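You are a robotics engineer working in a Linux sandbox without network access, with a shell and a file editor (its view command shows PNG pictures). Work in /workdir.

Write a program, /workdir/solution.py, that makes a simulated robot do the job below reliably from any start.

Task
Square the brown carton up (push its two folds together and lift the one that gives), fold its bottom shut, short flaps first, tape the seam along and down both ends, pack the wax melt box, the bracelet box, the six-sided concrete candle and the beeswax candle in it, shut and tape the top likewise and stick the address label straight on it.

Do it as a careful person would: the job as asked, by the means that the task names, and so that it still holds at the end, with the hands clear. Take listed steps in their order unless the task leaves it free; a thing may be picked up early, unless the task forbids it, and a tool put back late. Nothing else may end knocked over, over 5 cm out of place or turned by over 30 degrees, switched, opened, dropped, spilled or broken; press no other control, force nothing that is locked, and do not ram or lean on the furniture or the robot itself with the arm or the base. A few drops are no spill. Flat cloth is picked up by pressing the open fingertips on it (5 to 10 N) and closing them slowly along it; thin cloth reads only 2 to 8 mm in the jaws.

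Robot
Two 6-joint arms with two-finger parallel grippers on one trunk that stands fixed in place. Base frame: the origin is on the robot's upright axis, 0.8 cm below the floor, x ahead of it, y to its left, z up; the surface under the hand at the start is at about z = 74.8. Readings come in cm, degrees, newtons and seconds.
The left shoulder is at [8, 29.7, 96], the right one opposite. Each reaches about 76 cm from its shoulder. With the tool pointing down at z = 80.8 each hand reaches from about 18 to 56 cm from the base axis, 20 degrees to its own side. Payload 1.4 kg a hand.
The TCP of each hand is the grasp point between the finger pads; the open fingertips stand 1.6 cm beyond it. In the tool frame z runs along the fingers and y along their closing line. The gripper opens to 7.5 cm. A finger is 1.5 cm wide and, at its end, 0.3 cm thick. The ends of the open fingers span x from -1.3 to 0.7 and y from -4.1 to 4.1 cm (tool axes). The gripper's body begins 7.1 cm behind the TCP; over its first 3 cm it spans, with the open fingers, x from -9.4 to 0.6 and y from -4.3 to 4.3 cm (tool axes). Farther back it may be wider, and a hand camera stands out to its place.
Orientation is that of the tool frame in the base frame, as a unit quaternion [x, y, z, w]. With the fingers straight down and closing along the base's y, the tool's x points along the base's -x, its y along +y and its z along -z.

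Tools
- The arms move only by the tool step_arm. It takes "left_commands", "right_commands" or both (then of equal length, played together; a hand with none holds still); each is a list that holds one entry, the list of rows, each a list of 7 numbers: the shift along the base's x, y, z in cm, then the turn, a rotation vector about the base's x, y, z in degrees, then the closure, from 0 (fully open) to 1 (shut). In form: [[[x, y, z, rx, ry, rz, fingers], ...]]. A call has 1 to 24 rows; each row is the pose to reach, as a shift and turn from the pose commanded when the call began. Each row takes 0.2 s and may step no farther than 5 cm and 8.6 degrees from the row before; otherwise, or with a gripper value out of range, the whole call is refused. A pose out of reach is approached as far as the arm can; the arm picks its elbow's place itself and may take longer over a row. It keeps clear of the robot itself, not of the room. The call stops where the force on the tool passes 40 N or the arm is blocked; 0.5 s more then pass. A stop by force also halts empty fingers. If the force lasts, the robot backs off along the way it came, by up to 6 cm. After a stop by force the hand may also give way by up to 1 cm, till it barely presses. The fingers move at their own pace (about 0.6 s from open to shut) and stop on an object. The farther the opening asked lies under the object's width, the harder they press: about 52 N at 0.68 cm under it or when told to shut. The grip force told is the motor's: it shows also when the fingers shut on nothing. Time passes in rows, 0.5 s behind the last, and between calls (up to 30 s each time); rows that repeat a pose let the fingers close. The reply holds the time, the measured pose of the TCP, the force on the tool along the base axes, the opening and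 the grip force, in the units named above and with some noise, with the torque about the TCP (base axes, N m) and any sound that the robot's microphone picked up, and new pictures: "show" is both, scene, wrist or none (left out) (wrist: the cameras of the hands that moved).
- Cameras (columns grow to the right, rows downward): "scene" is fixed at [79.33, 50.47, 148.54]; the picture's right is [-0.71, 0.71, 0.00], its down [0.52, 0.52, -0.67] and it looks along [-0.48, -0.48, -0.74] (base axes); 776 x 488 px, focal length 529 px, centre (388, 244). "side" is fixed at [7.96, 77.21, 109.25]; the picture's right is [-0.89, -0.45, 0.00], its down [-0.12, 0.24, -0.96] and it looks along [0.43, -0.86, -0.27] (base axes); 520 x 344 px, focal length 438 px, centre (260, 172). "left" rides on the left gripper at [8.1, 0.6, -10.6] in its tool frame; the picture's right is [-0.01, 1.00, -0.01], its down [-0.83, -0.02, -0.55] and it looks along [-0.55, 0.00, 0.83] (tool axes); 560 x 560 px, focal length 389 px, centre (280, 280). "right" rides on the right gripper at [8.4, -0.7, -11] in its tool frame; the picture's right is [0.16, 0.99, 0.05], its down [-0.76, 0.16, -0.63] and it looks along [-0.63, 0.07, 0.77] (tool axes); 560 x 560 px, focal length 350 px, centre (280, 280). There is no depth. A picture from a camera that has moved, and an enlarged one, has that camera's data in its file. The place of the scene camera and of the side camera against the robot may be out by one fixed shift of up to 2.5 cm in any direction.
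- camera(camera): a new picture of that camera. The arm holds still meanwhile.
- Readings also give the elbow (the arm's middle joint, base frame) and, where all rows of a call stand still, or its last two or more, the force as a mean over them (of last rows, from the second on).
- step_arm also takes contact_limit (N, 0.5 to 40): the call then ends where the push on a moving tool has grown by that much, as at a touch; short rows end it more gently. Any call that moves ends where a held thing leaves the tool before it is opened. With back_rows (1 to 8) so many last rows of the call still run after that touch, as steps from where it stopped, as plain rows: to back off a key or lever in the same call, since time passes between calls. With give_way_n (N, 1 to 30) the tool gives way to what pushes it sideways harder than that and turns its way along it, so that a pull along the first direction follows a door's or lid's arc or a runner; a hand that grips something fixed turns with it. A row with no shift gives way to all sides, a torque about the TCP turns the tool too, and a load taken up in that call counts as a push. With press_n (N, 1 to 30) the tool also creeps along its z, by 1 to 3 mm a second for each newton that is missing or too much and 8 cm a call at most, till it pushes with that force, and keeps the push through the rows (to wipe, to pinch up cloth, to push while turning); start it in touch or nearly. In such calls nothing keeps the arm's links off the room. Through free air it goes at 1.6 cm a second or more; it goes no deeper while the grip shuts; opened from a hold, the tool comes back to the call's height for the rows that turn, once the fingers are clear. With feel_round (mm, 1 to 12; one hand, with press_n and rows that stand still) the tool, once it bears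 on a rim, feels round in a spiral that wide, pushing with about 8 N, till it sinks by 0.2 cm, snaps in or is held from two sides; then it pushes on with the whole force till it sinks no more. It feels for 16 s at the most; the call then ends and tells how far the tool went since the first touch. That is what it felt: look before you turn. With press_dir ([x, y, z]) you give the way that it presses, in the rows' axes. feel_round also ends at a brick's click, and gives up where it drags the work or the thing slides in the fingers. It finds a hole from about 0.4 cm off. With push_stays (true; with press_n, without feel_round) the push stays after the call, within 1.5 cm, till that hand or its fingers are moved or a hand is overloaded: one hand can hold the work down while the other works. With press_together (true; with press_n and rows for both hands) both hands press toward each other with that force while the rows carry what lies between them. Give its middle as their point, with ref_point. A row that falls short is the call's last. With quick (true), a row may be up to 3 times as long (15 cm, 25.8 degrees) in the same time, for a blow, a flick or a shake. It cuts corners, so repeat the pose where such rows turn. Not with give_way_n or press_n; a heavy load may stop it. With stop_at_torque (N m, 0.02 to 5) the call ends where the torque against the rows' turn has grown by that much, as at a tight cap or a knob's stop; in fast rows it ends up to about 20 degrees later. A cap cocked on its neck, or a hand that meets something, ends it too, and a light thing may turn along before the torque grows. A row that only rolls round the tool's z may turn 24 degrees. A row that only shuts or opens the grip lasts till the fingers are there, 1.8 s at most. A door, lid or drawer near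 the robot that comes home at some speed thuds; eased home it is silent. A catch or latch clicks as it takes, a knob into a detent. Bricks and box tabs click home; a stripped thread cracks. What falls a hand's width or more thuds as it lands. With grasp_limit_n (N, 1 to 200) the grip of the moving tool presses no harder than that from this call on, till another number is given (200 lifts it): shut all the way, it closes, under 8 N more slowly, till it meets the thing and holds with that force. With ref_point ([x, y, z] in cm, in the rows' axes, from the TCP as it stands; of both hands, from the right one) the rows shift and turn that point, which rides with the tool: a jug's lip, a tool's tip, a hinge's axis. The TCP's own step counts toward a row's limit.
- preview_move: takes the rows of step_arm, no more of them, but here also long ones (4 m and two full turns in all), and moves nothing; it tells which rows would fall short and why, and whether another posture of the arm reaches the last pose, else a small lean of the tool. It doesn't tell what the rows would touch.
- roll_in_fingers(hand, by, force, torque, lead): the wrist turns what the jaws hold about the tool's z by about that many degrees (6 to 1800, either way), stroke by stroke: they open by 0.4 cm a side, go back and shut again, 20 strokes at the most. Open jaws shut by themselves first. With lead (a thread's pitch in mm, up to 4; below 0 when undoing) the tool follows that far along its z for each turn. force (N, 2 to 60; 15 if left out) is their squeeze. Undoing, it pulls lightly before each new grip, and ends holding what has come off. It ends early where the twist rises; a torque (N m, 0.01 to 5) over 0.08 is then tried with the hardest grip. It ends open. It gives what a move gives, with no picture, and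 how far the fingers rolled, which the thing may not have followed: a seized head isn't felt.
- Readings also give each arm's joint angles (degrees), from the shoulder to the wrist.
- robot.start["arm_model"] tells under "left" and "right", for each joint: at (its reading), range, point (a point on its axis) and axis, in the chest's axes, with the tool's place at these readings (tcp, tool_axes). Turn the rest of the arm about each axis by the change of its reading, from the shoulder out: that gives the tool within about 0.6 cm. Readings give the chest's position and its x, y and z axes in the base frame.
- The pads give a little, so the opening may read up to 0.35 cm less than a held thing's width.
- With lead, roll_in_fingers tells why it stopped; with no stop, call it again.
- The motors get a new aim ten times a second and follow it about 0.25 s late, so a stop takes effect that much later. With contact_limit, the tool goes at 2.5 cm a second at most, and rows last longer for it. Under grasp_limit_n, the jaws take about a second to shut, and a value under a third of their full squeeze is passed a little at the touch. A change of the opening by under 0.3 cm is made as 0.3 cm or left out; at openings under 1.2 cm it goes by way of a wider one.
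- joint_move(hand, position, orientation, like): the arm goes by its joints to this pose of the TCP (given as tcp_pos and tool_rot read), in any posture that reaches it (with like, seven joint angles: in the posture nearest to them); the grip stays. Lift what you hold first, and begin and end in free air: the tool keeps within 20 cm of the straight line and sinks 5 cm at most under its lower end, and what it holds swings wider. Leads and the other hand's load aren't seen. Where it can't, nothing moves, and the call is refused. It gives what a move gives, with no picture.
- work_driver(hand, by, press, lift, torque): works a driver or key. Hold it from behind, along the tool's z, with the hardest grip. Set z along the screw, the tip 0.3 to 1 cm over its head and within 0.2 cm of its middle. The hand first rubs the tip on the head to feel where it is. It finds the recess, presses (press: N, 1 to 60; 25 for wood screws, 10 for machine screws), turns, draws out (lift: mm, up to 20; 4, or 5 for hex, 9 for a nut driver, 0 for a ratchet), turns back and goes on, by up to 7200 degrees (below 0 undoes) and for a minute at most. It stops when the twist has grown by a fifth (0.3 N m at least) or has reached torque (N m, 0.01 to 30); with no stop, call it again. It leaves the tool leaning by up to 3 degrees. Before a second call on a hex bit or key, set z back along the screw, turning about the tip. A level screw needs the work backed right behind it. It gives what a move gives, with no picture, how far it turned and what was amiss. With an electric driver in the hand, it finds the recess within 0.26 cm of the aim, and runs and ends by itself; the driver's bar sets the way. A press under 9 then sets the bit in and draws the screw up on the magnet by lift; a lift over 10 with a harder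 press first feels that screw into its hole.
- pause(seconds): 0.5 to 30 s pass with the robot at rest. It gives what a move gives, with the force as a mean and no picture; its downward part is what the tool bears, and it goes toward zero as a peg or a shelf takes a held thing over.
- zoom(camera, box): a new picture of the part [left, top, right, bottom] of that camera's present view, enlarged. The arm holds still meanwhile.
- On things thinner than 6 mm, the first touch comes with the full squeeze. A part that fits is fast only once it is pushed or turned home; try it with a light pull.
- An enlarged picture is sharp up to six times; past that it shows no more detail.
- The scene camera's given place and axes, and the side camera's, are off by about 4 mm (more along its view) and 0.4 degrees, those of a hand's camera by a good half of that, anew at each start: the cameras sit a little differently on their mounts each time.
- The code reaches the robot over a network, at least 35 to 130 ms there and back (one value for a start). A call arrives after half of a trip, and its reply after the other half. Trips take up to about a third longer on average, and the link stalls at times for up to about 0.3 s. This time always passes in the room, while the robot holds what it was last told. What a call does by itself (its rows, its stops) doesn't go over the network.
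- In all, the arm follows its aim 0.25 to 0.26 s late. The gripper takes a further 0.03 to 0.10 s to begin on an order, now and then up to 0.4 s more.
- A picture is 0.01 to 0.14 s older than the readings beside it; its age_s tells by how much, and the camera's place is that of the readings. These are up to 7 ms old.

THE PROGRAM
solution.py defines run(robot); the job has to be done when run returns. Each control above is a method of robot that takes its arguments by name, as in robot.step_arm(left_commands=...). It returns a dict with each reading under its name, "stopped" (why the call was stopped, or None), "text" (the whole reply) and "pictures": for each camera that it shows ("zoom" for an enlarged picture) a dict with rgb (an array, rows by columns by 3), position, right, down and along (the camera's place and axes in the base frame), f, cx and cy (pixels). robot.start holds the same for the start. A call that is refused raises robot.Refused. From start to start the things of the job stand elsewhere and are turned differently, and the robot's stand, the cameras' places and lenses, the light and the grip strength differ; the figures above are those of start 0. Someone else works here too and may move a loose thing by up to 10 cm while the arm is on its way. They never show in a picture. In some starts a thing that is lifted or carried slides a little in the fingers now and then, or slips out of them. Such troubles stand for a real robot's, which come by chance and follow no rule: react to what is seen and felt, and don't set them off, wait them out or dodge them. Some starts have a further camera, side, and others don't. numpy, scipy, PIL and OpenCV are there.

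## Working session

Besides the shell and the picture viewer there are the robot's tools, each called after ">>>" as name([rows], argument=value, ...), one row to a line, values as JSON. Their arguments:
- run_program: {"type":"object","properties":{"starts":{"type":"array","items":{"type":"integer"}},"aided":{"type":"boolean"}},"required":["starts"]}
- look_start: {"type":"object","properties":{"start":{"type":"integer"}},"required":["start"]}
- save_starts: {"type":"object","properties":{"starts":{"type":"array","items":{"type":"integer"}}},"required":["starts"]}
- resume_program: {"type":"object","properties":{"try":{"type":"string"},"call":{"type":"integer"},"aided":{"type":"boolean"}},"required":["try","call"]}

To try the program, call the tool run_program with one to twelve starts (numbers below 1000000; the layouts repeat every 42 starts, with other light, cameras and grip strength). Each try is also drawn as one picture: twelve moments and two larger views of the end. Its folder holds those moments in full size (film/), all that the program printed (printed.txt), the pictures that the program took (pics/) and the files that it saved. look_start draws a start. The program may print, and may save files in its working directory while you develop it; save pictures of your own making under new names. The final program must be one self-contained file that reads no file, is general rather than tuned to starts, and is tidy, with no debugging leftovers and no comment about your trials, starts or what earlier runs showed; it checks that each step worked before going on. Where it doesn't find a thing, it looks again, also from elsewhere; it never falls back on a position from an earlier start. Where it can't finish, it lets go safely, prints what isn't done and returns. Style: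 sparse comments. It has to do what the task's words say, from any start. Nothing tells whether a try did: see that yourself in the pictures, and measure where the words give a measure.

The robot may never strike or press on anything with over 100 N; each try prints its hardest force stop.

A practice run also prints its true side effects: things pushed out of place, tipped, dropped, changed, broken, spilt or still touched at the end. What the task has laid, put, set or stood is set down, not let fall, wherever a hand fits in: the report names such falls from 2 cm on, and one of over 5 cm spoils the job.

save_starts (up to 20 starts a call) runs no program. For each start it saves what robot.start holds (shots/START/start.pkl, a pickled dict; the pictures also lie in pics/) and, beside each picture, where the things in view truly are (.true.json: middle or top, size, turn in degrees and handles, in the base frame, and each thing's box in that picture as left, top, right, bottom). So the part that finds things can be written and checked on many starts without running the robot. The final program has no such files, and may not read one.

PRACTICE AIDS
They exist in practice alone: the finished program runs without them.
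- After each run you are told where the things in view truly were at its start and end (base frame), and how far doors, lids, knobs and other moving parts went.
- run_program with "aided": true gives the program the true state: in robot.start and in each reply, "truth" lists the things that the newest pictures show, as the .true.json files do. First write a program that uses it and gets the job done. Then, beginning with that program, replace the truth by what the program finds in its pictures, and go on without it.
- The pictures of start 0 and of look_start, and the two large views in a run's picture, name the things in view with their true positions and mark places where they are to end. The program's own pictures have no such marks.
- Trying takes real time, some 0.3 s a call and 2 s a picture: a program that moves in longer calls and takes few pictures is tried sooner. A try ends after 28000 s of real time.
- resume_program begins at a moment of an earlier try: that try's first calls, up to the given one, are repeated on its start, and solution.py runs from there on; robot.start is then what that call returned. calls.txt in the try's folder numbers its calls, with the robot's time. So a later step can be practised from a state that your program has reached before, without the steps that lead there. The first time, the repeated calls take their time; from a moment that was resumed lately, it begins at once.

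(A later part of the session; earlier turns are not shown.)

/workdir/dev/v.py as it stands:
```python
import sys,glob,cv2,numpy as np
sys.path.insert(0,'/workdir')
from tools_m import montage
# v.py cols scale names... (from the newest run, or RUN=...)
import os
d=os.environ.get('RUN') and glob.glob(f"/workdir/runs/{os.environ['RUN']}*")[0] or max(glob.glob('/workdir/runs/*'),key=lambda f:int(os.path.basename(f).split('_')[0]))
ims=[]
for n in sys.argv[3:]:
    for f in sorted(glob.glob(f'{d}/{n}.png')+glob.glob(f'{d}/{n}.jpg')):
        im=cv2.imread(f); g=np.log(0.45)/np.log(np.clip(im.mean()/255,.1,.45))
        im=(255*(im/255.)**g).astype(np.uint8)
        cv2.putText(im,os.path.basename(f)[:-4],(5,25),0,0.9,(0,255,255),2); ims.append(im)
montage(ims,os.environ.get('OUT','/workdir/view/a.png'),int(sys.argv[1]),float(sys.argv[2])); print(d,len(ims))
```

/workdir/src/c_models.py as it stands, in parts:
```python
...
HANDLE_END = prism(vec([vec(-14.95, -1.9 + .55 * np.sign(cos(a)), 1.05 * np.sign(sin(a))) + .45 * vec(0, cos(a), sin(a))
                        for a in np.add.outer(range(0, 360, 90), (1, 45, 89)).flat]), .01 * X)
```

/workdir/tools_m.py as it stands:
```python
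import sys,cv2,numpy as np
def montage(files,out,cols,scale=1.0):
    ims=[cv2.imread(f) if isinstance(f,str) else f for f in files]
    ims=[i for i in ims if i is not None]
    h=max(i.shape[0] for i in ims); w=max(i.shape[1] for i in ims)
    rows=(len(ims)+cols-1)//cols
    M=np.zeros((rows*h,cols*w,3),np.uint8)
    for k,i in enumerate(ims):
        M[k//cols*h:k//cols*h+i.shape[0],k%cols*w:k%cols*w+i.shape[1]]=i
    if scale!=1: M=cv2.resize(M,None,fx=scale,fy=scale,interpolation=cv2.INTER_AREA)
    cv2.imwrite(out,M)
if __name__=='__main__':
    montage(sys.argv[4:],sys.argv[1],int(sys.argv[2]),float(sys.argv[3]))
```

```bash
cd /workdir && cat src/b_vis.py && cat dev/vlib.py
```

```text
# ---------------------------------------------------------------- shapes
# A shape is a list of convex prisms, each given as its two rings of corners.

def prism(ring, rise):
    return np.stack([ring, ring + rise])


def block(corner, a, b, c):
    return prism(vec(corner, corner + a, corner + a + b, corner + b), c)


def cuboid(x0, x1, y0, y1, z0, z1):
    return block(vec(x0, y0, z0), (x1 - x0) * X, (y1 - y0) * Y, (z1 - z0) * Z)


def column(x, y, radius, z0, z1, sides=20):
    return prism(vec(x, y, z0) + radius * toward(np.arange(sides) * 360 / sides), (z1 - z0) * Z)


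def placed(shape, origin, R):
    return [solid @ R.T + origin for solid in shape]


def planes(solid):
    """Outward normals and offsets of the side faces, then of both ends."""
    low, high = solid
    sides = np.roll(low, -1, 0) - low
    end = np.cross(sides[0], sides[1])
    normals = unit(np.vstack([np.cross(sides, high - low), end, end]))
    anchors = np.vstack([low, low[0], high[0]])
    normals *= np.sign(dot(normals, anchors - solid.mean((0, 1))))[:, None]
    return normals, dot(normals, anchors)


def hidden(points, eye, shape):
    rays = eye - points
    covered = np.zeros(len(points), bool)
    for solid in shape:
        normals, offsets = planes(solid)
        rate = rays @ normals.T + 1e-12
        t = (offsets - .02 - points @ normals.T) / rate
        covered |= np.where(rate < 0, t, 0).max(1) < np.where(rate > 0, t, 1).min(1)
    return covered


def clearance(centres, radii, shape, most=4.):
    """The gap between each set of spheres and a shape, as far as it is under the most."""
    gaps = np.full(centres.shape[:-1], most + 9)
    for solid in shape:
        low, high = solid.min((0, 1)), solid.max((0, 1))
        near = (abs(centres - (low + high) / 2) - (high - low) / 2).max(-1) < radii + most
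        if near.any():
            normals, offsets = planes(solid)
            beyond = centres[near] @ normals.T - offsets
            side, end = beyond[:, :-2].max(1), beyond[:, -2:].max(1)
            gaps[near] = np.minimum(gaps[near], np.where(np.minimum(side, end) > 0, np.hypot(side, end), beyond.max(1)))
    return np.minimum((gaps - radii).min(-1), most)


def corners(shape):
    return np.vstack([solid.reshape(-1, 3) for solid in shape])


def outline(shape, eye, spacing, screens=()):
    """Samples on the edges seen from the eye, as corner, corner and fraction between them."""
    pairs, base = [], 0
    for solid in shape:
        n = solid.shape[1]
        normals, offsets = planes(solid)
        seen = normals @ eye > offsets
        sides, before = seen[:n], np.roll(seen[:n], 1)
        k = base + np.arange(n)
        ring = np.c_[k, np.roll(k, -1)]
        pairs.append(ring[sides | seen[n + 1]] + n)
        if norm(solid[1, 0] - solid[0, 0]) > .1:
            pairs += [ring[sides | seen[n]], np.c_[k, k + n][sides ^ before if n > 8 else sides | before]]
        base += 2 * n
    i, j = np.vstack(pairs).T
    V = corners(shape)
    counts = np.round(norm(V[i] - V[j], axis=1) / spacing + .1).astype(int)
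    t = np.concatenate([(np.arange(n) + .5) / max(n, 1) for n in counts])[:, None]
    i, j = np.repeat(i, counts), np.repeat(j, counts)
    keep = ~hidden(V[i] + t * (V[j] - V[i]), eye, [*shape, *screens])
    return i[keep], j[keep], t[keep]


# ---------------------------------------------------------------- pictures

BINS = 16
Fit = namedtuple('Fit', 'evidence x places')


def edge_maps(rgb):
    """Strength (0 to 1) of straight edges at each pixel, for each direction."""
    r, g, b = cv2.split(cv2.GaussianBlur(np.log(rgb.astype(np.float32) + 12), (0, 0), .8))
    image = cv2.merge([(r + g + b) / 3, 1.5 * (r - g), g - b])
    dx, dy = (cv2.Sobel(image, -1, *order, scale=1 / 8) for order in ((1, 0), (0, 1)))
    v, u = np.mgrid[-5:6, -5:6]
    maps = []
    for angle in np.arange(BINS) * 180 / BINS:
        c, s = float(cos(angle)), float(sin(angle))
        line = np.maximum(0, 1 - abs(v * c - u * s)) * (abs(u * c + v * s) < 5.6)
        across = cv2.filter2D(dy * c - dx * s, -1, line / line.sum())
        sharp = across * (across - cv2.GaussianBlur(across, (0, 0), 2.5))
        maps.append(cv2.transform(sharp, np.ones((1, 3), np.float32)))
    maps = np.maximum(maps, 0)
    grain = 8 * float(np.median(maps[:, ::8, ::8])) + 3e-5
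    peak = cv2.dilate(maps.max(0), np.ones((3, 3)))
    return maps / (.93 * peak + .07 * cv2.dilate(peak, np.ones((9, 9))) + grain)


def twisted(place, twist):
    return place[0] + twist[:3], turn(twist[3:]) @ place[1]


class View:
    """A picture with its camera's place, which is uncertain by a twist (shift, turn) of the given spread."""

    def __init__(self, picture, place, spread, balls):
        self.rgb, self.f = picture['rgb'], picture['f']
        self.centre = vec(picture['cx'], picture['cy']) - .5
        self.spread, self.blurred = spread, {}
        self.put(place)
        free = np.zeros(self.rgb.shape[:2], np.uint8)
        free[3:-3, 3:-3] = 1
        for centres, radii in balls:
            for d, radius in zip((centres - self.eye) @ self.R, radii):
                if d[2] > radius / 2 + .5:
                    u, v = np.clip(self.centre + self.f * d[:2] / d[2], -9999, 9999).astype(int)
                    cv2.circle(free, (int(u), int(v)), int(self.f * radius / d[2]), 0, -1)
        self.free = free > 0
        self.edges = np.uint8(255 * edge_maps(self.rgb)) * free

    def put(self, place):
        self.place = self.eye, self.R = place

    def twist(self, twist):
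        self.eye, self.R = twisted(self.place, twist)

    def project(self, points):
        d = (points - self.eye) @ self.R
        return self.centre + self.f * d[..., :2] / np.maximum(d[..., 2:], 1)

    def ground(self, pixels, z):
        """Where the rays through the pixels meet the level z."""
        rays = (pixels - self.centre) / self.f @ self.R[:, :2].T + self.R[:, 2]
        return self.eye + rays * (z - self.eye[2]) / np.minimum(rays[..., 2:], -1e-3)

    def scale(self, point):
        return self.f / max(norm(point - self.eye), 1)

    def index(self, pixels):
        rows, columns = self.rgb.shape[:2]
        return (np.clip(pixels[..., 1] + .5, 0, rows - 1).astype(int),
                np.clip(pixels[..., 0] + .5, 0, columns - 1).astype(int))

    def strokes(self, points, directions):
        """Pixel, normal and direction bin of short pieces of edge."""
        pixels = self.project(points)
        angle = heading(self.project(points + .1 * unit(directions)) - pixels)
        return pixels, toward(angle + 90)[..., :2], np.round(angle * BINS / 180).astype(int) % BINS

    def samples(self, shape, screens=(), pixels=9):
        spacing = max(pixels / self.scale(shape[0].mean((0, 1))), .4)
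        return outline(shape, self.eye, spacing, screens)

    def rough_support(self, shape, shifts, step):
        """Tolerant edge evidence for the shape under each of many shifts."""
        V = corners(shape)
        if not self.free[self.index(self.project(V[::3] + shifts[::7, None]))].any():
            return np.zeros(len(shifts))
        i, j, t = self.samples(shape, pixels=14)
        points = V[i] + t * (V[j] - V[i])
        bins = self.strokes(points, V[j] - V[i])[2]
        cell = int(np.clip(step * self.scale(V.mean(0)) / 3 + 1, 2, 6))
        if cell not in self.blurred:
            size = (3 * cell - 1 | 1,) * 2
            maps = vec([cv2.blur(cv2.dilate(e, np.ones(size)), size)[::cell, ::cell] for e in self.edges]) / 255
            self.blurred[cell] = np.float16((maps - .7 * maps.mean(0) - .1) * self.free[::cell, ::cell])
        rows, columns = self.index(self.project(points + shifts[:, None]) + (cell - 1) / 2)
        return self.blurred[cell][bins, rows // cell, columns // cell].sum(1, float)

    def support(self, shape, screens=()):
        """Edge strength found on each visible piece of the shape's outline."""
        i, j, t = self.samples(shape, screens)
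        V = corners(shape)
        pixels, normals, bins = self.strokes(V[i] + t * (V[j] - V[i]), V[j] - V[i])
        near = pixels[:, None] + normals[:, None] * np.linspace(-1.2, 1.2, 3)[:, None]
        return self.edges[(bins[:, None], *self.index(near))].max(1, initial=0)[self.free[self.index(pixels)]] / 255

    def pulls(self, V, dV, samples, window):
        """Weighted equations that draw an outline to the edges within about window cm of it."""
        i, j, t = samples
        points = V[i] + t * (V[j] - V[i])
        pixels, normals, bins = self.strokes(points, V[j] - V[i])
        scale = self.scale(V.mean(0))
        width = max(window * scale, 1.3)
        steps = np.arange(-int(2.5 * width), int(2.5 * width) + 1)
        near = self.index(pixels[:, None] + normals[:, None] * steps[:, None])
        votes = (self.edges[(bins[:, None], *near)] / 255) ** 2 * np.exp(-.5 * (steps / width) ** 2)
        mass = votes.sum(1) + 1e-9
        offset = votes @ steps / mass
        weight = np.sqrt(mass / (mass + .4) * self.free[self.index(pixels)]) / np.hypot(.25 * scale, width)
        slope = np.stack([dot(self.project(points + .01 * e) - pixels, normals) * 100 for e in np.eye(3)], -1)
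        by_shape = dot(dV[:, i] + t * (dV[:, j] - dV[:, i]), slope).T
        by_twist = -np.c_[slope, np.radians(np.cross(points - self.eye, slope))]
        return by_shape * weight[:, None], by_twist * weight[:, None], offset * weight


def evidence(shape, views, screens=(), unseen=0.):
    """Mean edge strength on the outline, drawn toward a set value where little of it is in view."""
    support = np.concatenate([view.support(shape, screens) for view in views])
    return (support.sum() + 10 * unseen) / (len(support) + 10)


def search(model, guess, reach, yaws, views, step=1., count=4):
    """The best few placements (x, y and yaw) of a model within reach of the guess."""
    tiles = np.ceil(np.broadcast_to(reach, 2) / 7).astype(int)
    half = reach / tiles
    shifts = vec([(x, y, 0) for x in np.arange(-half[0], half[0], step) for y in np.arange(-half[1], half[1], step)])
    found = []
    for tile in np.ndindex(*tiles):
        for yaw in yaws:
            x = vec(guess)
            x[:2] += (2 * vec(tile) + 1 - tiles) * half + step / 2
            x[3] += yaw
            shape = model(x)
            scores = sum(view.rough_support(shape, shifts, step) for view in views)
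            x[:3] += shifts[scores.argmax()]
            found.append((scores.max(), x))
    for view in views:
        view.blurred.clear()
    best = []
    for _, x in sorted(found, key=lambda item: -item[0]):
        if len(best) < count and all(norm(x[:2] - other[:2]) > 2 * step or abs(x[3] - other[3]) > 25 for other in best):
            best.append(x)
    return best


def fit(model, guess, spread, views, window=1., screens=(), slack=1.):
    """Refines a model's parameters together with the places of the cameras."""
    free = np.diag(vec(spread))[np.flatnonzero(spread)]
    n = len(free)
    state = np.zeros(n + 6 * len(views))
    for width in np.geomspace(window, .1, 5):
        x = guess + state[:n] @ free
        shape = model(x)
        V = corners(shape)
        dV = vec([100 * (corners(model(x + .01 * d)) - V) for d in free]).reshape(n, len(V), 3)
        samples = [view.samples(shape, screens) for view in views]
        for _ in range(3):
            H, g = np.eye(len(state)), -state
            for k, view in enumerate(views):
                by_shape, by_twist, offsets = view.pulls(V, dV, samples[k], width)
                J = np.zeros((len(offsets), len(state)))
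                J[:, :n], J[:, n + 6 * k:n + 6 * k + 6] = by_shape, by_twist * view.spread * slack
                H, g = H + J.T @ J, g + J.T @ offsets
            change = np.linalg.solve(H, g)
            state += change
            V = V + np.tensordot(change[:n], dV, 1)
            for view, twist in zip(views, state[n:].reshape(-1, 6)):
                view.twist(view.spread * slack * twist)
    x = guess + state[:n] @ free
    result = Fit(evidence(model(x), views, screens), x, [(view.eye, view.R) for view in views])
    for view in views:
        view.put(view.place)
    return result


def best_fit(model, guesses, spread, views, **options):
    return max((fit(model, x, spread, views, **options) for x in guesses), key=lambda found: found.evidence)
import pickle,sys,glob,time,os,json
sys.path.insert(0,'/workdir')
from tools_m import montage
for f in sorted(glob.glob('/workdir/src/[a-z]_*.py'))+['/workdir/dev/h.py']: exec(compile(open(f).read(),f,'exec'))
Rig.move=_move
def log(*a): print(DEV['n'],*a)
def bright(rgb):
    g=np.log(0.5)/np.log(np.clip(rgb.mean()/255,.1,.5)); return (255*(rgb[...,::-1]/255.)**g).astype(np.uint8)
def draw(v,shapes,tag='',screens=()):
    im=bright(v.rgb); im[~v.free]=im[~v.free]*[1,.6,.6]
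    for shape in shapes:
        i,j,t=v.samples(shape,screens,5); V=corners(shape)
        for u in v.project(V[i]+t*(V[j]-V[i])): cv2.circle(im,tuple(int(a) for a in np.clip(u*8,-1e5,1e5)),7,(0,255,0),-1,cv2.LINE_AA,3)
    cv2.putText(im,tag,(5,25),0,.8,(0,255,255),2); return im
def crop(v,shape,size=380,pad=12,tag=''):
    u=v.project(corners(shape)); c=(u.min(0)+u.max(0))/2; r=(u.max(0)-u.min(0)).max()/2+pad; k=size/2/r
    im=cv2.warpAffine(bright(v.rgb),np.array([[k,0,size/2-k*c[0]],[0,k,size/2-k*c[1]]]),(size,size),flags=cv2.INTER_CUBIC)
    i,j,t=v.samples(shape,(),7/k); V=corners(shape)
    for u in (v.project(V[i]+t*(V[j]-V[i]))-c)*k+size/2: cv2.circle(im,tuple(int(a) for a in np.clip(u*8,-1e5,1e5)),8,(0,255,0),-1,cv2.LINE_AA,3)
    cv2.putText(im,tag,(3,16),0,.5,(0,255,255),1); return im
def true_flat(T):
    C=T['brown carton']; c=vec(C['centre']); return vec(c[0],c[1],c[2]-.18,C['yaw'],2.1)
def records(d):
    L=[]
    with open(d+'/rec.pkl','rb') as g:
        while 1:
            try: L.append(pickle.load(g))
            except EOFError: return L
import functools
@functools.cache
def pic_files(d):
    F=sorted((f for f in glob.glob(d+'/pics/*.png') if '/000_' not in f),key=lambda f:int(os.path.basename(f).split('_')[0]))
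    N=[x[0] for x in records(d) if x[1] in('camera','zoom')]; assert len(F)>=len(N),(len(F),len(N)); return dict(zip(N,F[len(F)-len(N):]))
class Fake:
    """Kinematic stand-in; with a run folder it replays that run's pictures and the readings before them."""
    Refused=KeyError
    def __init__(s,start=None,d=None,after=0):
        s.d=d; s.start=start or (pickle.load(open(d+'/start.pkl','rb')) if not after else None); s.L=[x for x in records(d) if x[0]>after] if d else None; s.rig=None; s.truth={}
    def state(s):
        r={'stopped':None,'heard':'rip'}
        if s.L is not None:
            for n,tool,k,x in s.L:
                if tool in('camera','zoom'): break
                r.update({a:b for a,b in x.items() if a.startswith(('left_','right_'))})
        return r
    def step_arm(s,**k):
        r=s.state()
        for a in s.rig.arms:
            if a.hand+'_commands' in k:
                rows=vec(k[a.hand+'_commands'][0]); assert np.isfinite(rows).all() and len(rows)<=24
                if s.L is None:
                    r.update({a.hand+'_tcp_pos':a.order.p+rows[-1,:3],a.hand+'_tool_rot':Rotation.from_matrix(turn(rows[-1,3:6])@a.order.R).as_quat(),a.hand+'_grip_width':7.5*(1-rows[-1,6]),a.hand+'_contact_force':ZERO})
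        DEV['t']+=.2*len(rows)+.6; return r
    def pause(s,**k): return s.state()
    joint_move=pause
    def picture(s,name):
        if s.L is None: return {'pictures':{name:s.start['pictures']['scene' if name=='zoom' else name]}}
        r=s.state()
        while s.L[0][1] not in('camera','zoom'): s.L.pop(0)
        n,tool,k,x=s.L.pop(0); DEV['n']=n
        for t in x.get('truth',[]): DEV['truth'][t['name']]=t; DEV['seen'][t['name']]=n
        return {**r,'pictures':{name:{**x['pictures'][name],'rgb':cv2.imread(pic_files(s.d)[n])[...,::-1].copy()}}}
    def camera(s,camera): return s.picture(camera)
    def zoom(s,**k): return s.picture('zoom')
def fake_job(**k):
    f=Fake(**k); j=Job(f); f.rig=j.rig; return j
def job_at(d,step):
    file=glob.glob(f'{d}/ck_{step}_*')[0]; f=Fake(d=d,after=int(os.path.basename(file).split('_')[2])); j=load_job(file,f); f.rig=j.rig; return j
def views_at(d,step,calls):
    """The job as of a checkpoint, and the views of the given picture calls."""
    j=job_at(d,step); V=[]; R=records(d)
    for c in calls:
        for n,tool,k,x in R:
            if n<c:
                for a in j.rig.arms:
                    if a.hand+'_tcp_pos' in x: a.read(x)
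        j.rig.robot.L=[x for x in R if x[0]>=c]; n,tool,k,x=j.rig.robot.L[0]
        V.append(j.rig.scene(vec(45,0,80),20) if tool=='zoom' else j.rig.view(getattr(j,k['camera'])))
    return j,V
```

```bash
cd /workdir && sed -i 's/(1, 45, 89)).flat\]), .01 \* X)/(1, 45, 89)).flat]), -.01 * X)/' src/c_models.py && tail -3 src/c_models.py && time python3 /tmp/v.py
```

```text
             cuboid(-15.1, -2.3, -2.9, -.92, -1.58, 1.25)]
HANDLE_END = prism(vec([vec(-14.95, -1.9 + .55 * np.sign(cos(a)), 1.05 * np.sign(sin(a))) + .45 * vec(0, cos(a), sin(a))
                        for a in np.add.outer(range(0, 360, 90), (1, 45, 89)).flat]), -.01 * X)
080#45 7 seam 0.4 0.97 0.02 handle 0.35 [-0.14 -0.03  0.05] grasp [-0.1 -0.1  0. ] [-0.4  0.6  0.6] dy(nom) -0.7 -0.8 res -0.4
080#45 14 seam 0.3 1.79 0.03 handle 0.36 [-0.03 -0.01  0.09] grasp [-0.2 -0.  -0. ] [0.1 0.5 0.1] dy(nom) -0.5 -0.1 res 0.2
080#47 7 seam 0.25 0.81 0.01 handle 0.45 [ 0.07 -0.    0.1 ] grasp [-0.1  0.  -0.1] [-0.3  0.5  0.3] dy(nom) -0.8 -0.5 res -0.3
080#47 14 seam 0.65 0.63 0.01 handle 0.41 [0.43 0.09 0.72] grasp [-0.1 -0.   0. ] [-0.   0.5  0.3] dy(nom) 0.7 0.9 res 1.5
080#53 7 seam 0.05 0.51 0.01 handle 0.47 [-0.09 -0.13  0.23] grasp [-0.3  0.1 -0. ] [-0.2  0.5  0.5] dy(nom) -0.1 0.2 res 0.3
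080#53 14 seam 0.1 0.49 0.0 handle 0.44 [-0.24 -0.1   0.27] grasp [-0.  -0.1 -0. ] [-0.1  0.5  0.5] dy(nom) -0.3 -0.1 res 0.0
080#54 7 seam 0.3 0.78 0.01 handle 0.43 [ 0.56  0.04 -0.48] grasp [-0.1 -0.1 -0. ] [-0.2  0.7  0.2] dy(nom) 0.1 0.1 res 0.4
080#54 14 seam 0.1 0.79 0.0 handle 0.45 [ 0.33  0.07 -0.55] grasp [ 0.1 -0.1  0.2] [-0.3 -0.7  0.4] dy(nom) 1.0 0.7 res 0.8
080#57 7 seam 0.3 1.26 0.01 handle 0.45 [-0.3  -0.05  0.04] grasp [-0.1  0.  -0. ] [-0.2  0.7  0.3] dy(nom) -0.0 -0.1 res 0.2
080#57 14 seam 0.05 1.3 0.01 handle 0.47 [-0.19 -0.11  0.03] grasp [-0.1 -0.1  0.1] [-0.4  0.6  0.4] dy(nom) 0.4 0.1 res 0.2
080#58 7 seam -0.25 1.92 0.0 handle 0.46 [-0.32  0.03  0.04] grasp [-0.1 -0.  -0.1] [-0.   0.6  0.1] dy(nom) 0.6 0.6 res 0.3
080#59 7 seam 0.25 0.58 0.01 handle 0.36 [-0.03 -0.08 -0.28] grasp [-0.1  0.1  0.1] [0.1 0.5 0.5] dy(nom) 0.4 0.1 res 0.3
080#59 14 seam 0.4 0.6 0.01 handle 0.32 [-0.02 -0.18 -0.17] grasp [-0.1 -0.1 -0. ] [-0.3  0.3  0.4] dy(nom) -0.3 -0.2 res 0.2
080#60 7 seam -0.0 0.69 0.01 handle 0.36 [-0.21 -0.02 -0.1 ] grasp [-0.1  0.   0. ] [-0.3  0.6  0.6] dy(nom) -0.2 -0.5 res -0.5
080#60 14 seam -0.0 0.58 0.0 handle 0.49 [-0.1  -0.04 -0.2 ] grasp [-0.1 -0.1  0.1] [-0.4  0.5  0.1] dy(nom) 0.1 -0.1 res -0.1
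080#61 7 seam -0.05 1.05 0.01 handle 0.47 [-0.03 -0.09 -0.12] grasp [-0.1 -0.1 -0. ] [-0.3  0.4  0.5] dy(nom) 0.7 0.1 res 0.1
080#61 14 seam 0.1 0.93 0.01 handle 0.38 [ 0.23 -0.1  -0.06] grasp [-0.2 -0.  -0.1] [-0.   0.4  0.5] dy(nom) 0.2 -0.0 res 0.1
081#45 7 seam 0.1 1.06 0.01 handle 0.46 [-0.18 -0.01  0.07] grasp [-0.1 -0.1 -0. ] [-0.3  0.5  0.5] dy(nom) -0.4 -0.8 res -0.7
081#45 14 seam 0.05 1.12 0.01 handle 0.51 [-0.21  0.01  0.49] grasp [-0.1 -0.1 -0. ] [-0.4  0.5  0.6] dy(nom) 0.7 0.3 res 0.3
081#58 7 seam -0.05 0.68 0.01 handle 0.43 [-0.43  0.   -0.03] grasp [-0.2 -0.2  0. ] [-0.2  0.3  0.6] dy(nom) 0.4 -0.1 res -0.2
081#58 14 seam -0.3 0.61 0.0 handle 0.45 [-0.14  0.05  0.03] grasp [-0.2 -0.  -0.1] [-0.3  0.3  0.4] dy(nom) 0.5 0.2 res -0.1
081#59 7 seam 0.55 0.61 0.01 handle 0.38 [ 0.02 -0.06 -0.19] grasp [-0.  0. -0.] [0.1 0.2 0.7] dy(nom) -0.4 -0.6 res -0.1
081#59 14 seam 0.2 0.65 0.01 handle 0.31 [-0.05 -0.13 -0.35] grasp [-0.1 -0.   0.2] [-0.1  0.4  0.2] dy(nom) 0.3 0.2 res 0.4
081#62 7 seam 0.35 0.36 0.01 handle 0.49 [-0.05 -0.15 -0.04] grasp [-0.2 -0.1  0.1] [-0.4  0.4 -0. ] dy(nom) 0.1 -0.2 res 0.1
081#62 14 seam 0.4 0.44 0.01 handle 0.53 [-0.07 -0.14 -0.  ] grasp [-0.1 -0.1 -0. ] [-0.4  0.5  0.1] dy(nom) 0.2 -0.0 res 0.4
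081#63 7 seam 0.4 1.13 0.02 handle 0.45 [-0.12 -0.05 -0.56] grasp [-0.   0.1  0.1] [ 0.2  0.1 -0.1] dy(nom) 0.0 0.0 res 0.4
081#63 14 seam 0.3 1.1 0.0 handle 0.32 [-0.22 -0.08 -0.68] grasp [-0.  -0.   0.2] [-0.2  0.3  0.1] dy(nom) 0.4 0.6 res 0.9
081#64 7 seam 0.05 0.71 0.0 handle 0.38 [0.08 0.01 0.51] grasp [-0.1 -0.1 -0. ] [-0.6  0.5 -0.1] dy(nom) 0.8 0.1 res 0.2
081#64 14 seam 0.25 0.67 -0.0 handle 0.48 [0.01 0.03 0.74] grasp [-0.1 -0.1 -0. ] [-0.7  0.6  0.2] dy(nom) 0.8 1.3 res 1.6
081#65 7 seam 0.1 1.38 0.01 handle 0.36 [-0.02 -0.09  0.7 ] grasp [-0.1 -0.   0. ] [-0.1  0.5  0.2] dy(nom) 1.9 1.2 res 1.3
081#84 7 seam -0.0 0.6 0.01 handle 0.46 [-0.07 -0.08  0.24] grasp [-0.2 -0.   0. ] [ 0.4  0.6 -0.6] dy(nom) -0.2 -0.3 res -0.3
081#84 14 seam 0.2 0.65 0.0 handle 0.4 [-0.16 -0.08  0.26] grasp [-0.2  0.1 -0. ] [ 0.3  0.6 -0.3] dy(nom) 0.1 -0.0 res 0.2
081#85 7 seam 0.1 1.08 0.01 handle 0.27 [-0.03 -0.08  0.32] grasp [-0.1  0.  -0.1] [0.6 0.5 0.1] dy(nom) -0.0 -0.2 res -0.1
081#85 14 seam 0.45 1.09 0.01 handle 0.33 [-0.13 -0.08  0.27] grasp [-0.1  0.  -0. ] [ 0.2  0.5 -0.1] dy(nom) -0.5 -0.4 res 0.1
real	0m18.185s
user	0m17.726s
sys	0m0.570s
```

```bash
cd /workdir && cat src/d_rig.py
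```

```text
# ---------------------------------------------------------------- the robot

# How far the truth may lie from the readings: joint zeros, base shift, base tilt, camera shift, camera turn.
ARM_ERROR = vec(.6, .6, .8, 2.2, 1.5, 2.5, .7, .7, .7, .4, .4, .4, .25, .25, .4, .25, .25, .25)
SCENE_ERROR = vec(1.4, 1.4, 1.4, .4, .4, .4)
VIEW_SPREAD = vec(.15, .15, .15, .3, .3, .3)
LEANS = np.stack(grid(*[range(-18, 19, 3)] * 3), -1)
Order = namedtuple('Order', 'p R grip')


def lack(value, wanted):
    """A cost that is 0 where the value is ample and 3 where it is nil."""
    return 3 * np.maximum(0, 1 - value / wanted) ** 2


def told_place(picture):
    return vec(picture['position']), np.column_stack([picture[key] for key in ('right', 'down', 'along')])


def row_named(text):
    return int(re.search(r'row (\d+)', text)[1])


class Arm:
    """Translates between true poses on one side and readings and orders on the other."""

    def __init__(self, hand, start):
        self.hand, self.side = hand, 1 if hand == 'left' else -1
        self.error = 0 * ARM_ERROR
        self.read(start)
        p, R = self.told
        self.order, self.adrift, self.idle = Order(p, R, 0), False, False
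        eye, axes = told_place(start['pictures'][hand])
        self.mount = (eye - p) @ R, R.T @ axes
        self.let_go()

    def read(self, reply):
        hand = self.hand
        self.told = vec(reply[hand + '_tcp_pos']), Rotation.from_quat(reply[hand + '_tool_rot']).as_matrix()
        self.q = inverse(self.side, *self.told)
        self.width, self.force = reply[hand + '_grip_width'], vec(reply[hand + '_contact_force'])

    def carry(self, shape, weight=0.):
        p, R = self.pose()
        self.load, self.weight = (corners(shape) - p) @ R, weight

    def let_go(self):
        self.load, self.weight = np.zeros((0, 3)), 0.

    def true(self, points):
        return (points - shoulder(self.side)) @ turn(-self.error[9:12]) + shoulder(self.side) + self.error[6:9]

    def pose(self, q=None):
        p, R, _ = skeleton(self.side, (self.q if q is None else q) + self.error[:6])
        return self.true(p), turn(self.error[9:12]) @ R

    def point(self, by=TIP, q=None):
        p, R = self.pose(q)
        return p + R @ by

    def camera(self, q=None):
        p, R = self.pose(q)
        offset, axes = twisted(self.mount, self.error[12:])
        return p + R @ offset, R @ axes

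    def joints(self, point, R, by=TIP):
        """The joint readings at which the tool's point `by` truly is at the given point."""
        tilt, base = turn(self.error[9:12]), shoulder(self.side)
        return inverse(self.side, (point - R @ by - base - self.error[6:9]) @ tilt + base, tilt.T @ R) - self.error[:6]

    def at(self, q, grip=None):
        return Order(*skeleton(self.side, np.clip(q, JOINT_LOW - 3.5, JOINT_HIGH + 3.5))[:2], grip)

    def to(self, point, R, grip=None, force=ZERO, by=TIP):
        """The order under which the soft joints bear the load and push with the force at that pose."""
        q = self.joints(point, R, by)
        if margin(q) < -2:
            options = self.joints(point, turn(LEANS) @ R, by)
            q = options[np.argmin(norm(LEANS, axis=1) - 5 * np.minimum(margin(options), -2))]
        nudged = q + np.degrees(1e-4) * np.eye(6)
        torque = (self.point(by, nudged) - self.point(by, q)) @ force
        if self.weight:
            middle = self.load.mean(0)
            torque += (self.point(middle, nudged) - self.point(middle, q))[:, 2] * self.weight
        return self.at(q + 1e4 * torque / JOINT_STIFFNESS, grip)

    def shifted(self, shift, grip=None):
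        return Order(self.order.p + shift, self.order.R, grip)

    def balls(self, q=None, opening=None):
        """Spheres that cover the sagging load, the hand and the arm; the last six are the upper arm."""
        p, R, (motor, knuckle, elbow, root) = skeleton(self.side, (self.q if q is None else q) + self.error[:6])
        local = np.vstack([np.insert(self.load, 3, self.weight / 2, 1), hand_balls(self.width if opening is None else opening)])
        links = [motor, *np.linspace(knuckle, elbow, 7), *np.linspace(elbow, root, 7)[1:]]
        centres = np.concatenate([p[..., None, :] + local[:, :3] @ np.swapaxes(R, -1, -2), np.stack(links, -2)], -2)
        return self.true(centres), np.r_[local[:, 3], [4.4] * len(links)]

    def distance(self, centres, radii):
        """From one set of spheres, or from each of many."""
        own, sizes = self.balls()
        gaps = np.full(centres.shape[:-1], 99.)
        near = ((centres > own.min(0) - 16) & (centres < own.max(0) + 16)).all(-1)
        gaps[near] = (cdist(centres[near], own) - sizes).min(1)
        return (gaps - radii).min(-1)


class Rig:
    """Moves both arms clear of the obstacles and takes pictures."""

    BODY = [cuboid(-20, 16.3, -42, 42, 60, 89.3), column(-3, 0, 6, 89, 170, 6)]
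    WALLS = [cuboid(-60, 90, 78, 99, 60, 170), cuboid(-60, 90, -99, -78, 60, 170)]

    def __init__(self, robot, obstacles):
        self.robot, self.obstacles = robot, obstacles
        self.left, self.right = self.arms = [Arm(hand, robot.start) for hand in ('left', 'right')]
        self.scene_picture, self.scene_error = robot.start['pictures']['scene'], 0 * SCENE_ERROR
        self.random, self.attempt, self.heard = np.random.default_rng(0), 0, ''

    @property
    def troubles(self):
        return Failed, ValueError, self.robot.Refused

    def other(self, arm):
        return self.right if arm is self.left else self.left

    def call(self, tool, **arguments):
        reply = getattr(self.robot, tool)(**arguments)
        for arm in self.arms:
            if arm.hand + '_tcp_pos' in reply:
                arm.read(reply)
        self.heard += str(reply.get('heard', ''))
        return reply

    def wait(self, seconds):
        self.call('pause', seconds=seconds)

    def move(self, paths, speed=3., swing=7., rest=1, **options):
        """Plays the arms' lists of orders together, at so many cm and degrees a row."""
        rows = {arm: [arm.order] for arm in paths}
        for arm in paths:
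            arm.idle = False
        for goals in zip(*paths.values()):
            legs = [(own, own[-1], goal, turn_of(goal.R @ own[-1].R.T)) for own, goal in zip(rows.values(), goals)]
            count = 1 + int(max(max(norm(b.p - a.p) / speed, norm(w) / swing) for _, a, b, w in legs))
            for own, a, b, w in legs:
                own += [Order(a.p + f * (b.p - a.p), turn(f * w) @ a.R, a.grip if b.grip is None else b.grip)
                        for f in np.arange(1, count + 1) / count]
        rows = {arm: own[1:] + own[-1:] * rest for arm, own in rows.items()}
        shortfall = 0
        while any(rows.values()):
            waiting = {arm: arm.told for arm in self.arms if arm not in rows}
            reply = self.call('step_arm', **options, **{
                arm.hand + '_commands': [[np.r_[p - arm.order.p, turn_of(R @ arm.order.R.T), grip].tolist()
                                          for p, R, grip in own[:24]]] for arm, own in rows.items()})
            stop, short, done = reply['stopped'], ''.join(reply[key] for key in reply if 'out of reach' in key), 24
            if stop and 'measured' in stop:
                for arm, told in waiting.items():
                    arm.order, arm.adrift = Order(*told, arm.order.grip), True
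            if stop and 'left the tool' in stop and not any(len(arm.load) for arm in rows):
                for arm, own in rows.items():
                    arm.order, arm.adrift = Order(*arm.told, own[:24][-1].grip), True
                return self.move({arm: own[row_named(stop) - 1:] for arm, own in rows.items()}, speed, swing, 0, **options)
            if short and not stop:
                done, shortfall = row_named(short), shortfall + 1
                stop = short if shortfall > 3 else None
            for arm, own in rows.items():
                arm.order = Order(*arm.told, own[:24][-1].grip) if stop else own[:done][-1]
                arm.adrift |= bool(stop or short) or 'press_n' in options
            if stop:
                raise Failed(stop)
            rows = {arm: own[done:] for arm, own in rows.items()}

    def grip(self, arm, closure, force=200):
        self.move({arm: [arm.shifted(ZERO, closure)]}, rest=0, grasp_limit_n=force)

    def gap(self, arm, q, opening=None, shape=None, alone=False):
        """Clearance of one or many postures from the obstacles and the other arm."""
        centres, radii = arm.balls(q, opening)
        shape = self.BODY + self.WALLS + (self.obstacles() if shape is None else shape)
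        gap = clearance(centres[..., :-6, :], radii[:-6], shape)
        camera, upper_arm = centres[..., -15:-14, :], centres[..., -7:, :]
        gap = np.minimum(gap, norm(camera - upper_arm, axis=-1).min(-1) - 7)
        return gap if alone else np.minimum(gap, self.other(arm).distance(centres, radii) - 2)

    def make_way(self, arm, orders):
        """Takes the other hand away if it has only been looking and the orders lead near it."""
        other = self.other(arm)
        if other.idle and min(other.distance(*arm.balls(inverse(arm.side, *order[:2]))) for order in orders) < 7:
            self.stand_by(other)

    def choose(self, series, cost, room=2.5, **options):
        """Index and flaw of the best of many series of postures: cheap, clear of things, off the joints' ends."""
        series = {arm: q.reshape(len(cost), -1, 6) for arm, q in series.items()}
        flaw = sum(lack(margin(q).min(1), 10) for q in series.values())
        cost = cost + self.random.uniform(0, self.attempt / 2, len(cost))
        best, total = None, np.inf
        for batch in np.array_split(np.argsort(cost + flaw), 1 + len(cost) // 60):
            if (cost + flaw)[batch[0]] >= total:
                break
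            for arm, q in series.items():
                flaw[batch] += lack(self.gap(arm, q[batch], **options).min(1), room)
            k = batch[np.argmin((cost + flaw)[batch])]
            if (cost + flaw)[k] < total:
                best, total = k, (cost + flaw)[k]
        return best, flaw[best]

    def route(self, arm, start, goal, opening, count=8):
        """Postures from start to goal, by a roadmap whose links are checked as they are needed."""
        ends, weights = vec(start, goal), vec(1, 1, 1, .6, .6, .4)
        tight = self.gap(arm, ends, opening)

        def shortfall(q):
            need = np.minimum((tight + .1 * cdist(q * weights, ends * weights)).min(1), 3) - .5
            return np.maximum(0, need - self.gap(arm, q, opening))

        p, R = arm.pose(ends)
        nodes = [arm.joints(p + up * Z - back * R[..., 2], R, ZERO) for up in (0, 5, 12) for back in (0, 5, 12)][1:]
        nodes += [middle + self.random.normal(0, size, (count, 6)) / weights
                  for middle in (start, goal, ends.mean(0)) for size in (8, 18, 35)]
        nodes = np.vstack(nodes)
        nodes = np.vstack([ends, nodes[(margin(nodes) > 3) & (shortfall(nodes) == 0)]])
        lengths = cdist(nodes * weights, nodes * weights)
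        costs, lacks = lengths + 10, {}
        while True:
            before = shortest_path(costs, indices=1, return_predecessors=True)[1]
            way = [0]
            while way[-1] != 1:
                way.append(before[way[-1]])
            links = [tuple(sorted(link)) for link in zip(way, way[1:])]
            if all(link in lacks for link in links):
                break
            for i, j in set(links) - set(lacks):
                lacks[i, j] = shortfall(np.linspace(nodes[i], nodes[j], 3 + int(lengths[i, j] / 3))).max()
                costs[i, j] = costs[j, i] = costs[i, j] + 200 * lacks[i, j]
        worst = max(lacks[link] for link in links)
        log(*['tight route', worst, tight, count] * int(worst > .7))
        if worst > .7 and count < 40:
            return self.route(arm, start, goal, opening, count + 16)
        if worst > 2.2:
            raise Failed(f'no free way for the {arm.hand} arm')
        return nodes[way]

    def travel(self, arm, order, pace=1.):
        """Takes the arm through free air to the order."""
        if arm.adrift:
            with suppress(self.robot.Refused):
                self.call('joint_move', hand=arm.hand, position=arm.order.p.tolist(),
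                          orientation=Rotation.from_matrix(arm.order.R).as_quat().tolist())
                arm.adrift = False
        opening = arm.width if order.grip is None else max(arm.width, 7.5 * (1 - order.grip))
        way = self.route(arm, inverse(arm.side, *arm.order[:2]), inverse(arm.side, *order[:2]), opening)
        orders = []
        for a, b in zip(way, way[1:]):
            p, R, _ = skeleton(arm.side, np.linspace(a, b, 11))
            rate = max(norm(np.diff(p, axis=0), axis=1).max() / 4.4, norm(turn_of(R[1:] @ R[:-1].mT), axis=1).max() / 8)
            orders += [arm.at(q, order.grip) for q in np.linspace(a, b, 2 + int(10 * rate / pace))]
        self.move({arm: orders[1:]}, 4.8, 8.4)

    def stand_by(self, arm):
        """Puts the hand up at its own side, out of the other one's way and of the scene camera's sight."""
        swing, eye = arm.side * np.arange(30, 91, 10), told_place(self.scene_picture)[0]
        q = arm.joints(shoulder(arm.side) + 25 * toward(swing) + 5 * Z, leaning(25, swing, swing))
        centres, radii = arm.balls(q, 7.5)
        sights = unit(np.stack(grid(range(32, 62, 6), range(-18, 22, 6), (76, 88)), -1) - eye)
        hiding = (norm(np.cross(sights[:, None, None], centres - eye), axis=-1) < radii + 1).any(-1).mean(0)
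        order = arm.at(q[np.argmin(hiding + abs(swing) / 500)])
        if norm(order.p - arm.order.p) > 2:
            self.travel(arm, order)

    def masks(self, riding=None):
        result = []
        for arm in self.arms:
            centres, radii = (values[len(arm.load):] for values in arm.balls())
            result.append((centres, radii * 1.3 + .1 if arm is riding else radii + .6))
        return result

    def view(self, arm, masked=True):
        picture = self.call('camera', camera=arm.hand)['pictures'][arm.hand]
        view, q = View(picture, arm.camera(), VIEW_SPREAD, self.masks(arm) if masked else []), arm.q
        view.locate = lambda: arm.camera(q)
        return view

    def scene(self, target, radius):
        """The scene camera's view of a ball round the target."""
        whole = self.scene_picture

        def locate():
            return twisted(told_place(whole), self.scene_error)

        d = (target - locate()[0]) @ locate()[1]
        size = vec(whole['rgb'].shape[1::-1])
        half = size / 2 * np.clip(2 * radius * whole['f'] / d[2] / size[1], .2, 1)
        middle = np.clip(size / 2 + whole['f'] * d[:2] / d[2], half, size - half)
        box = np.r_[middle - half, middle + half].round().astype(int).tolist()
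        view = View(self.call('zoom', camera='scene', box=box)['pictures']['zoom'], locate(),
                    vec(.3, .3, .3, .05, .05, .05), self.masks())
        view.locate = locate
        return view

    def look(self, arm, target, distance=32., slope=55., bearing=None, unlike=()):
        """A hand camera's view of the target, from about that far, that steeply and along that bearing."""
        count = 4000
        far, steep = distance * self.random.uniform(.75, 1.5, count), slope + self.random.uniform(-25, 25, count)
        ahead = heading(target - shoulder(arm.side)) + self.random.normal(0, 70, count)
        sight = toward(ahead) * cos(steep)[:, None] - np.outer(sin(steep), Z)
        eyes = target - far[:, None] * sight
        R = frame(sight, self.random.normal(size=(count, 3))) @ turn(-13 * X) @ arm.mount[1].T
        q = arm.joints(eyes, R, arm.mount[0])
        cost = norm(q - arm.q, axis=1) / 70 + (4 * np.log(far / distance)) ** 2 + ((steep - slope) / 20) ** 2
        if bearing is not None:
            cost += (wrap(ahead - bearing) / 35) ** 2
        for earlier in unlike:
            cost += 6 * np.exp(-norm(q - earlier, axis=1) / 70)
        centres, radii = self.other(arm).balls()
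        along = np.clip(sight @ (target - centres).T, 8, far[:, None])
        beside = norm(target - centres - along[..., None] * sight[:, None], axis=2) - radii
        cost += np.maximum(0, 7 - beside.min(1)) / 2
        best, flaw = self.choose({arm: q}, cost, room=4)
        if flaw > 2:
            raise Failed(f'the {arm.hand} camera finds no viewpoint')
        self.travel(arm, arm.at(q[best]))
        arm.idle = True
        return self.view(arm)
```

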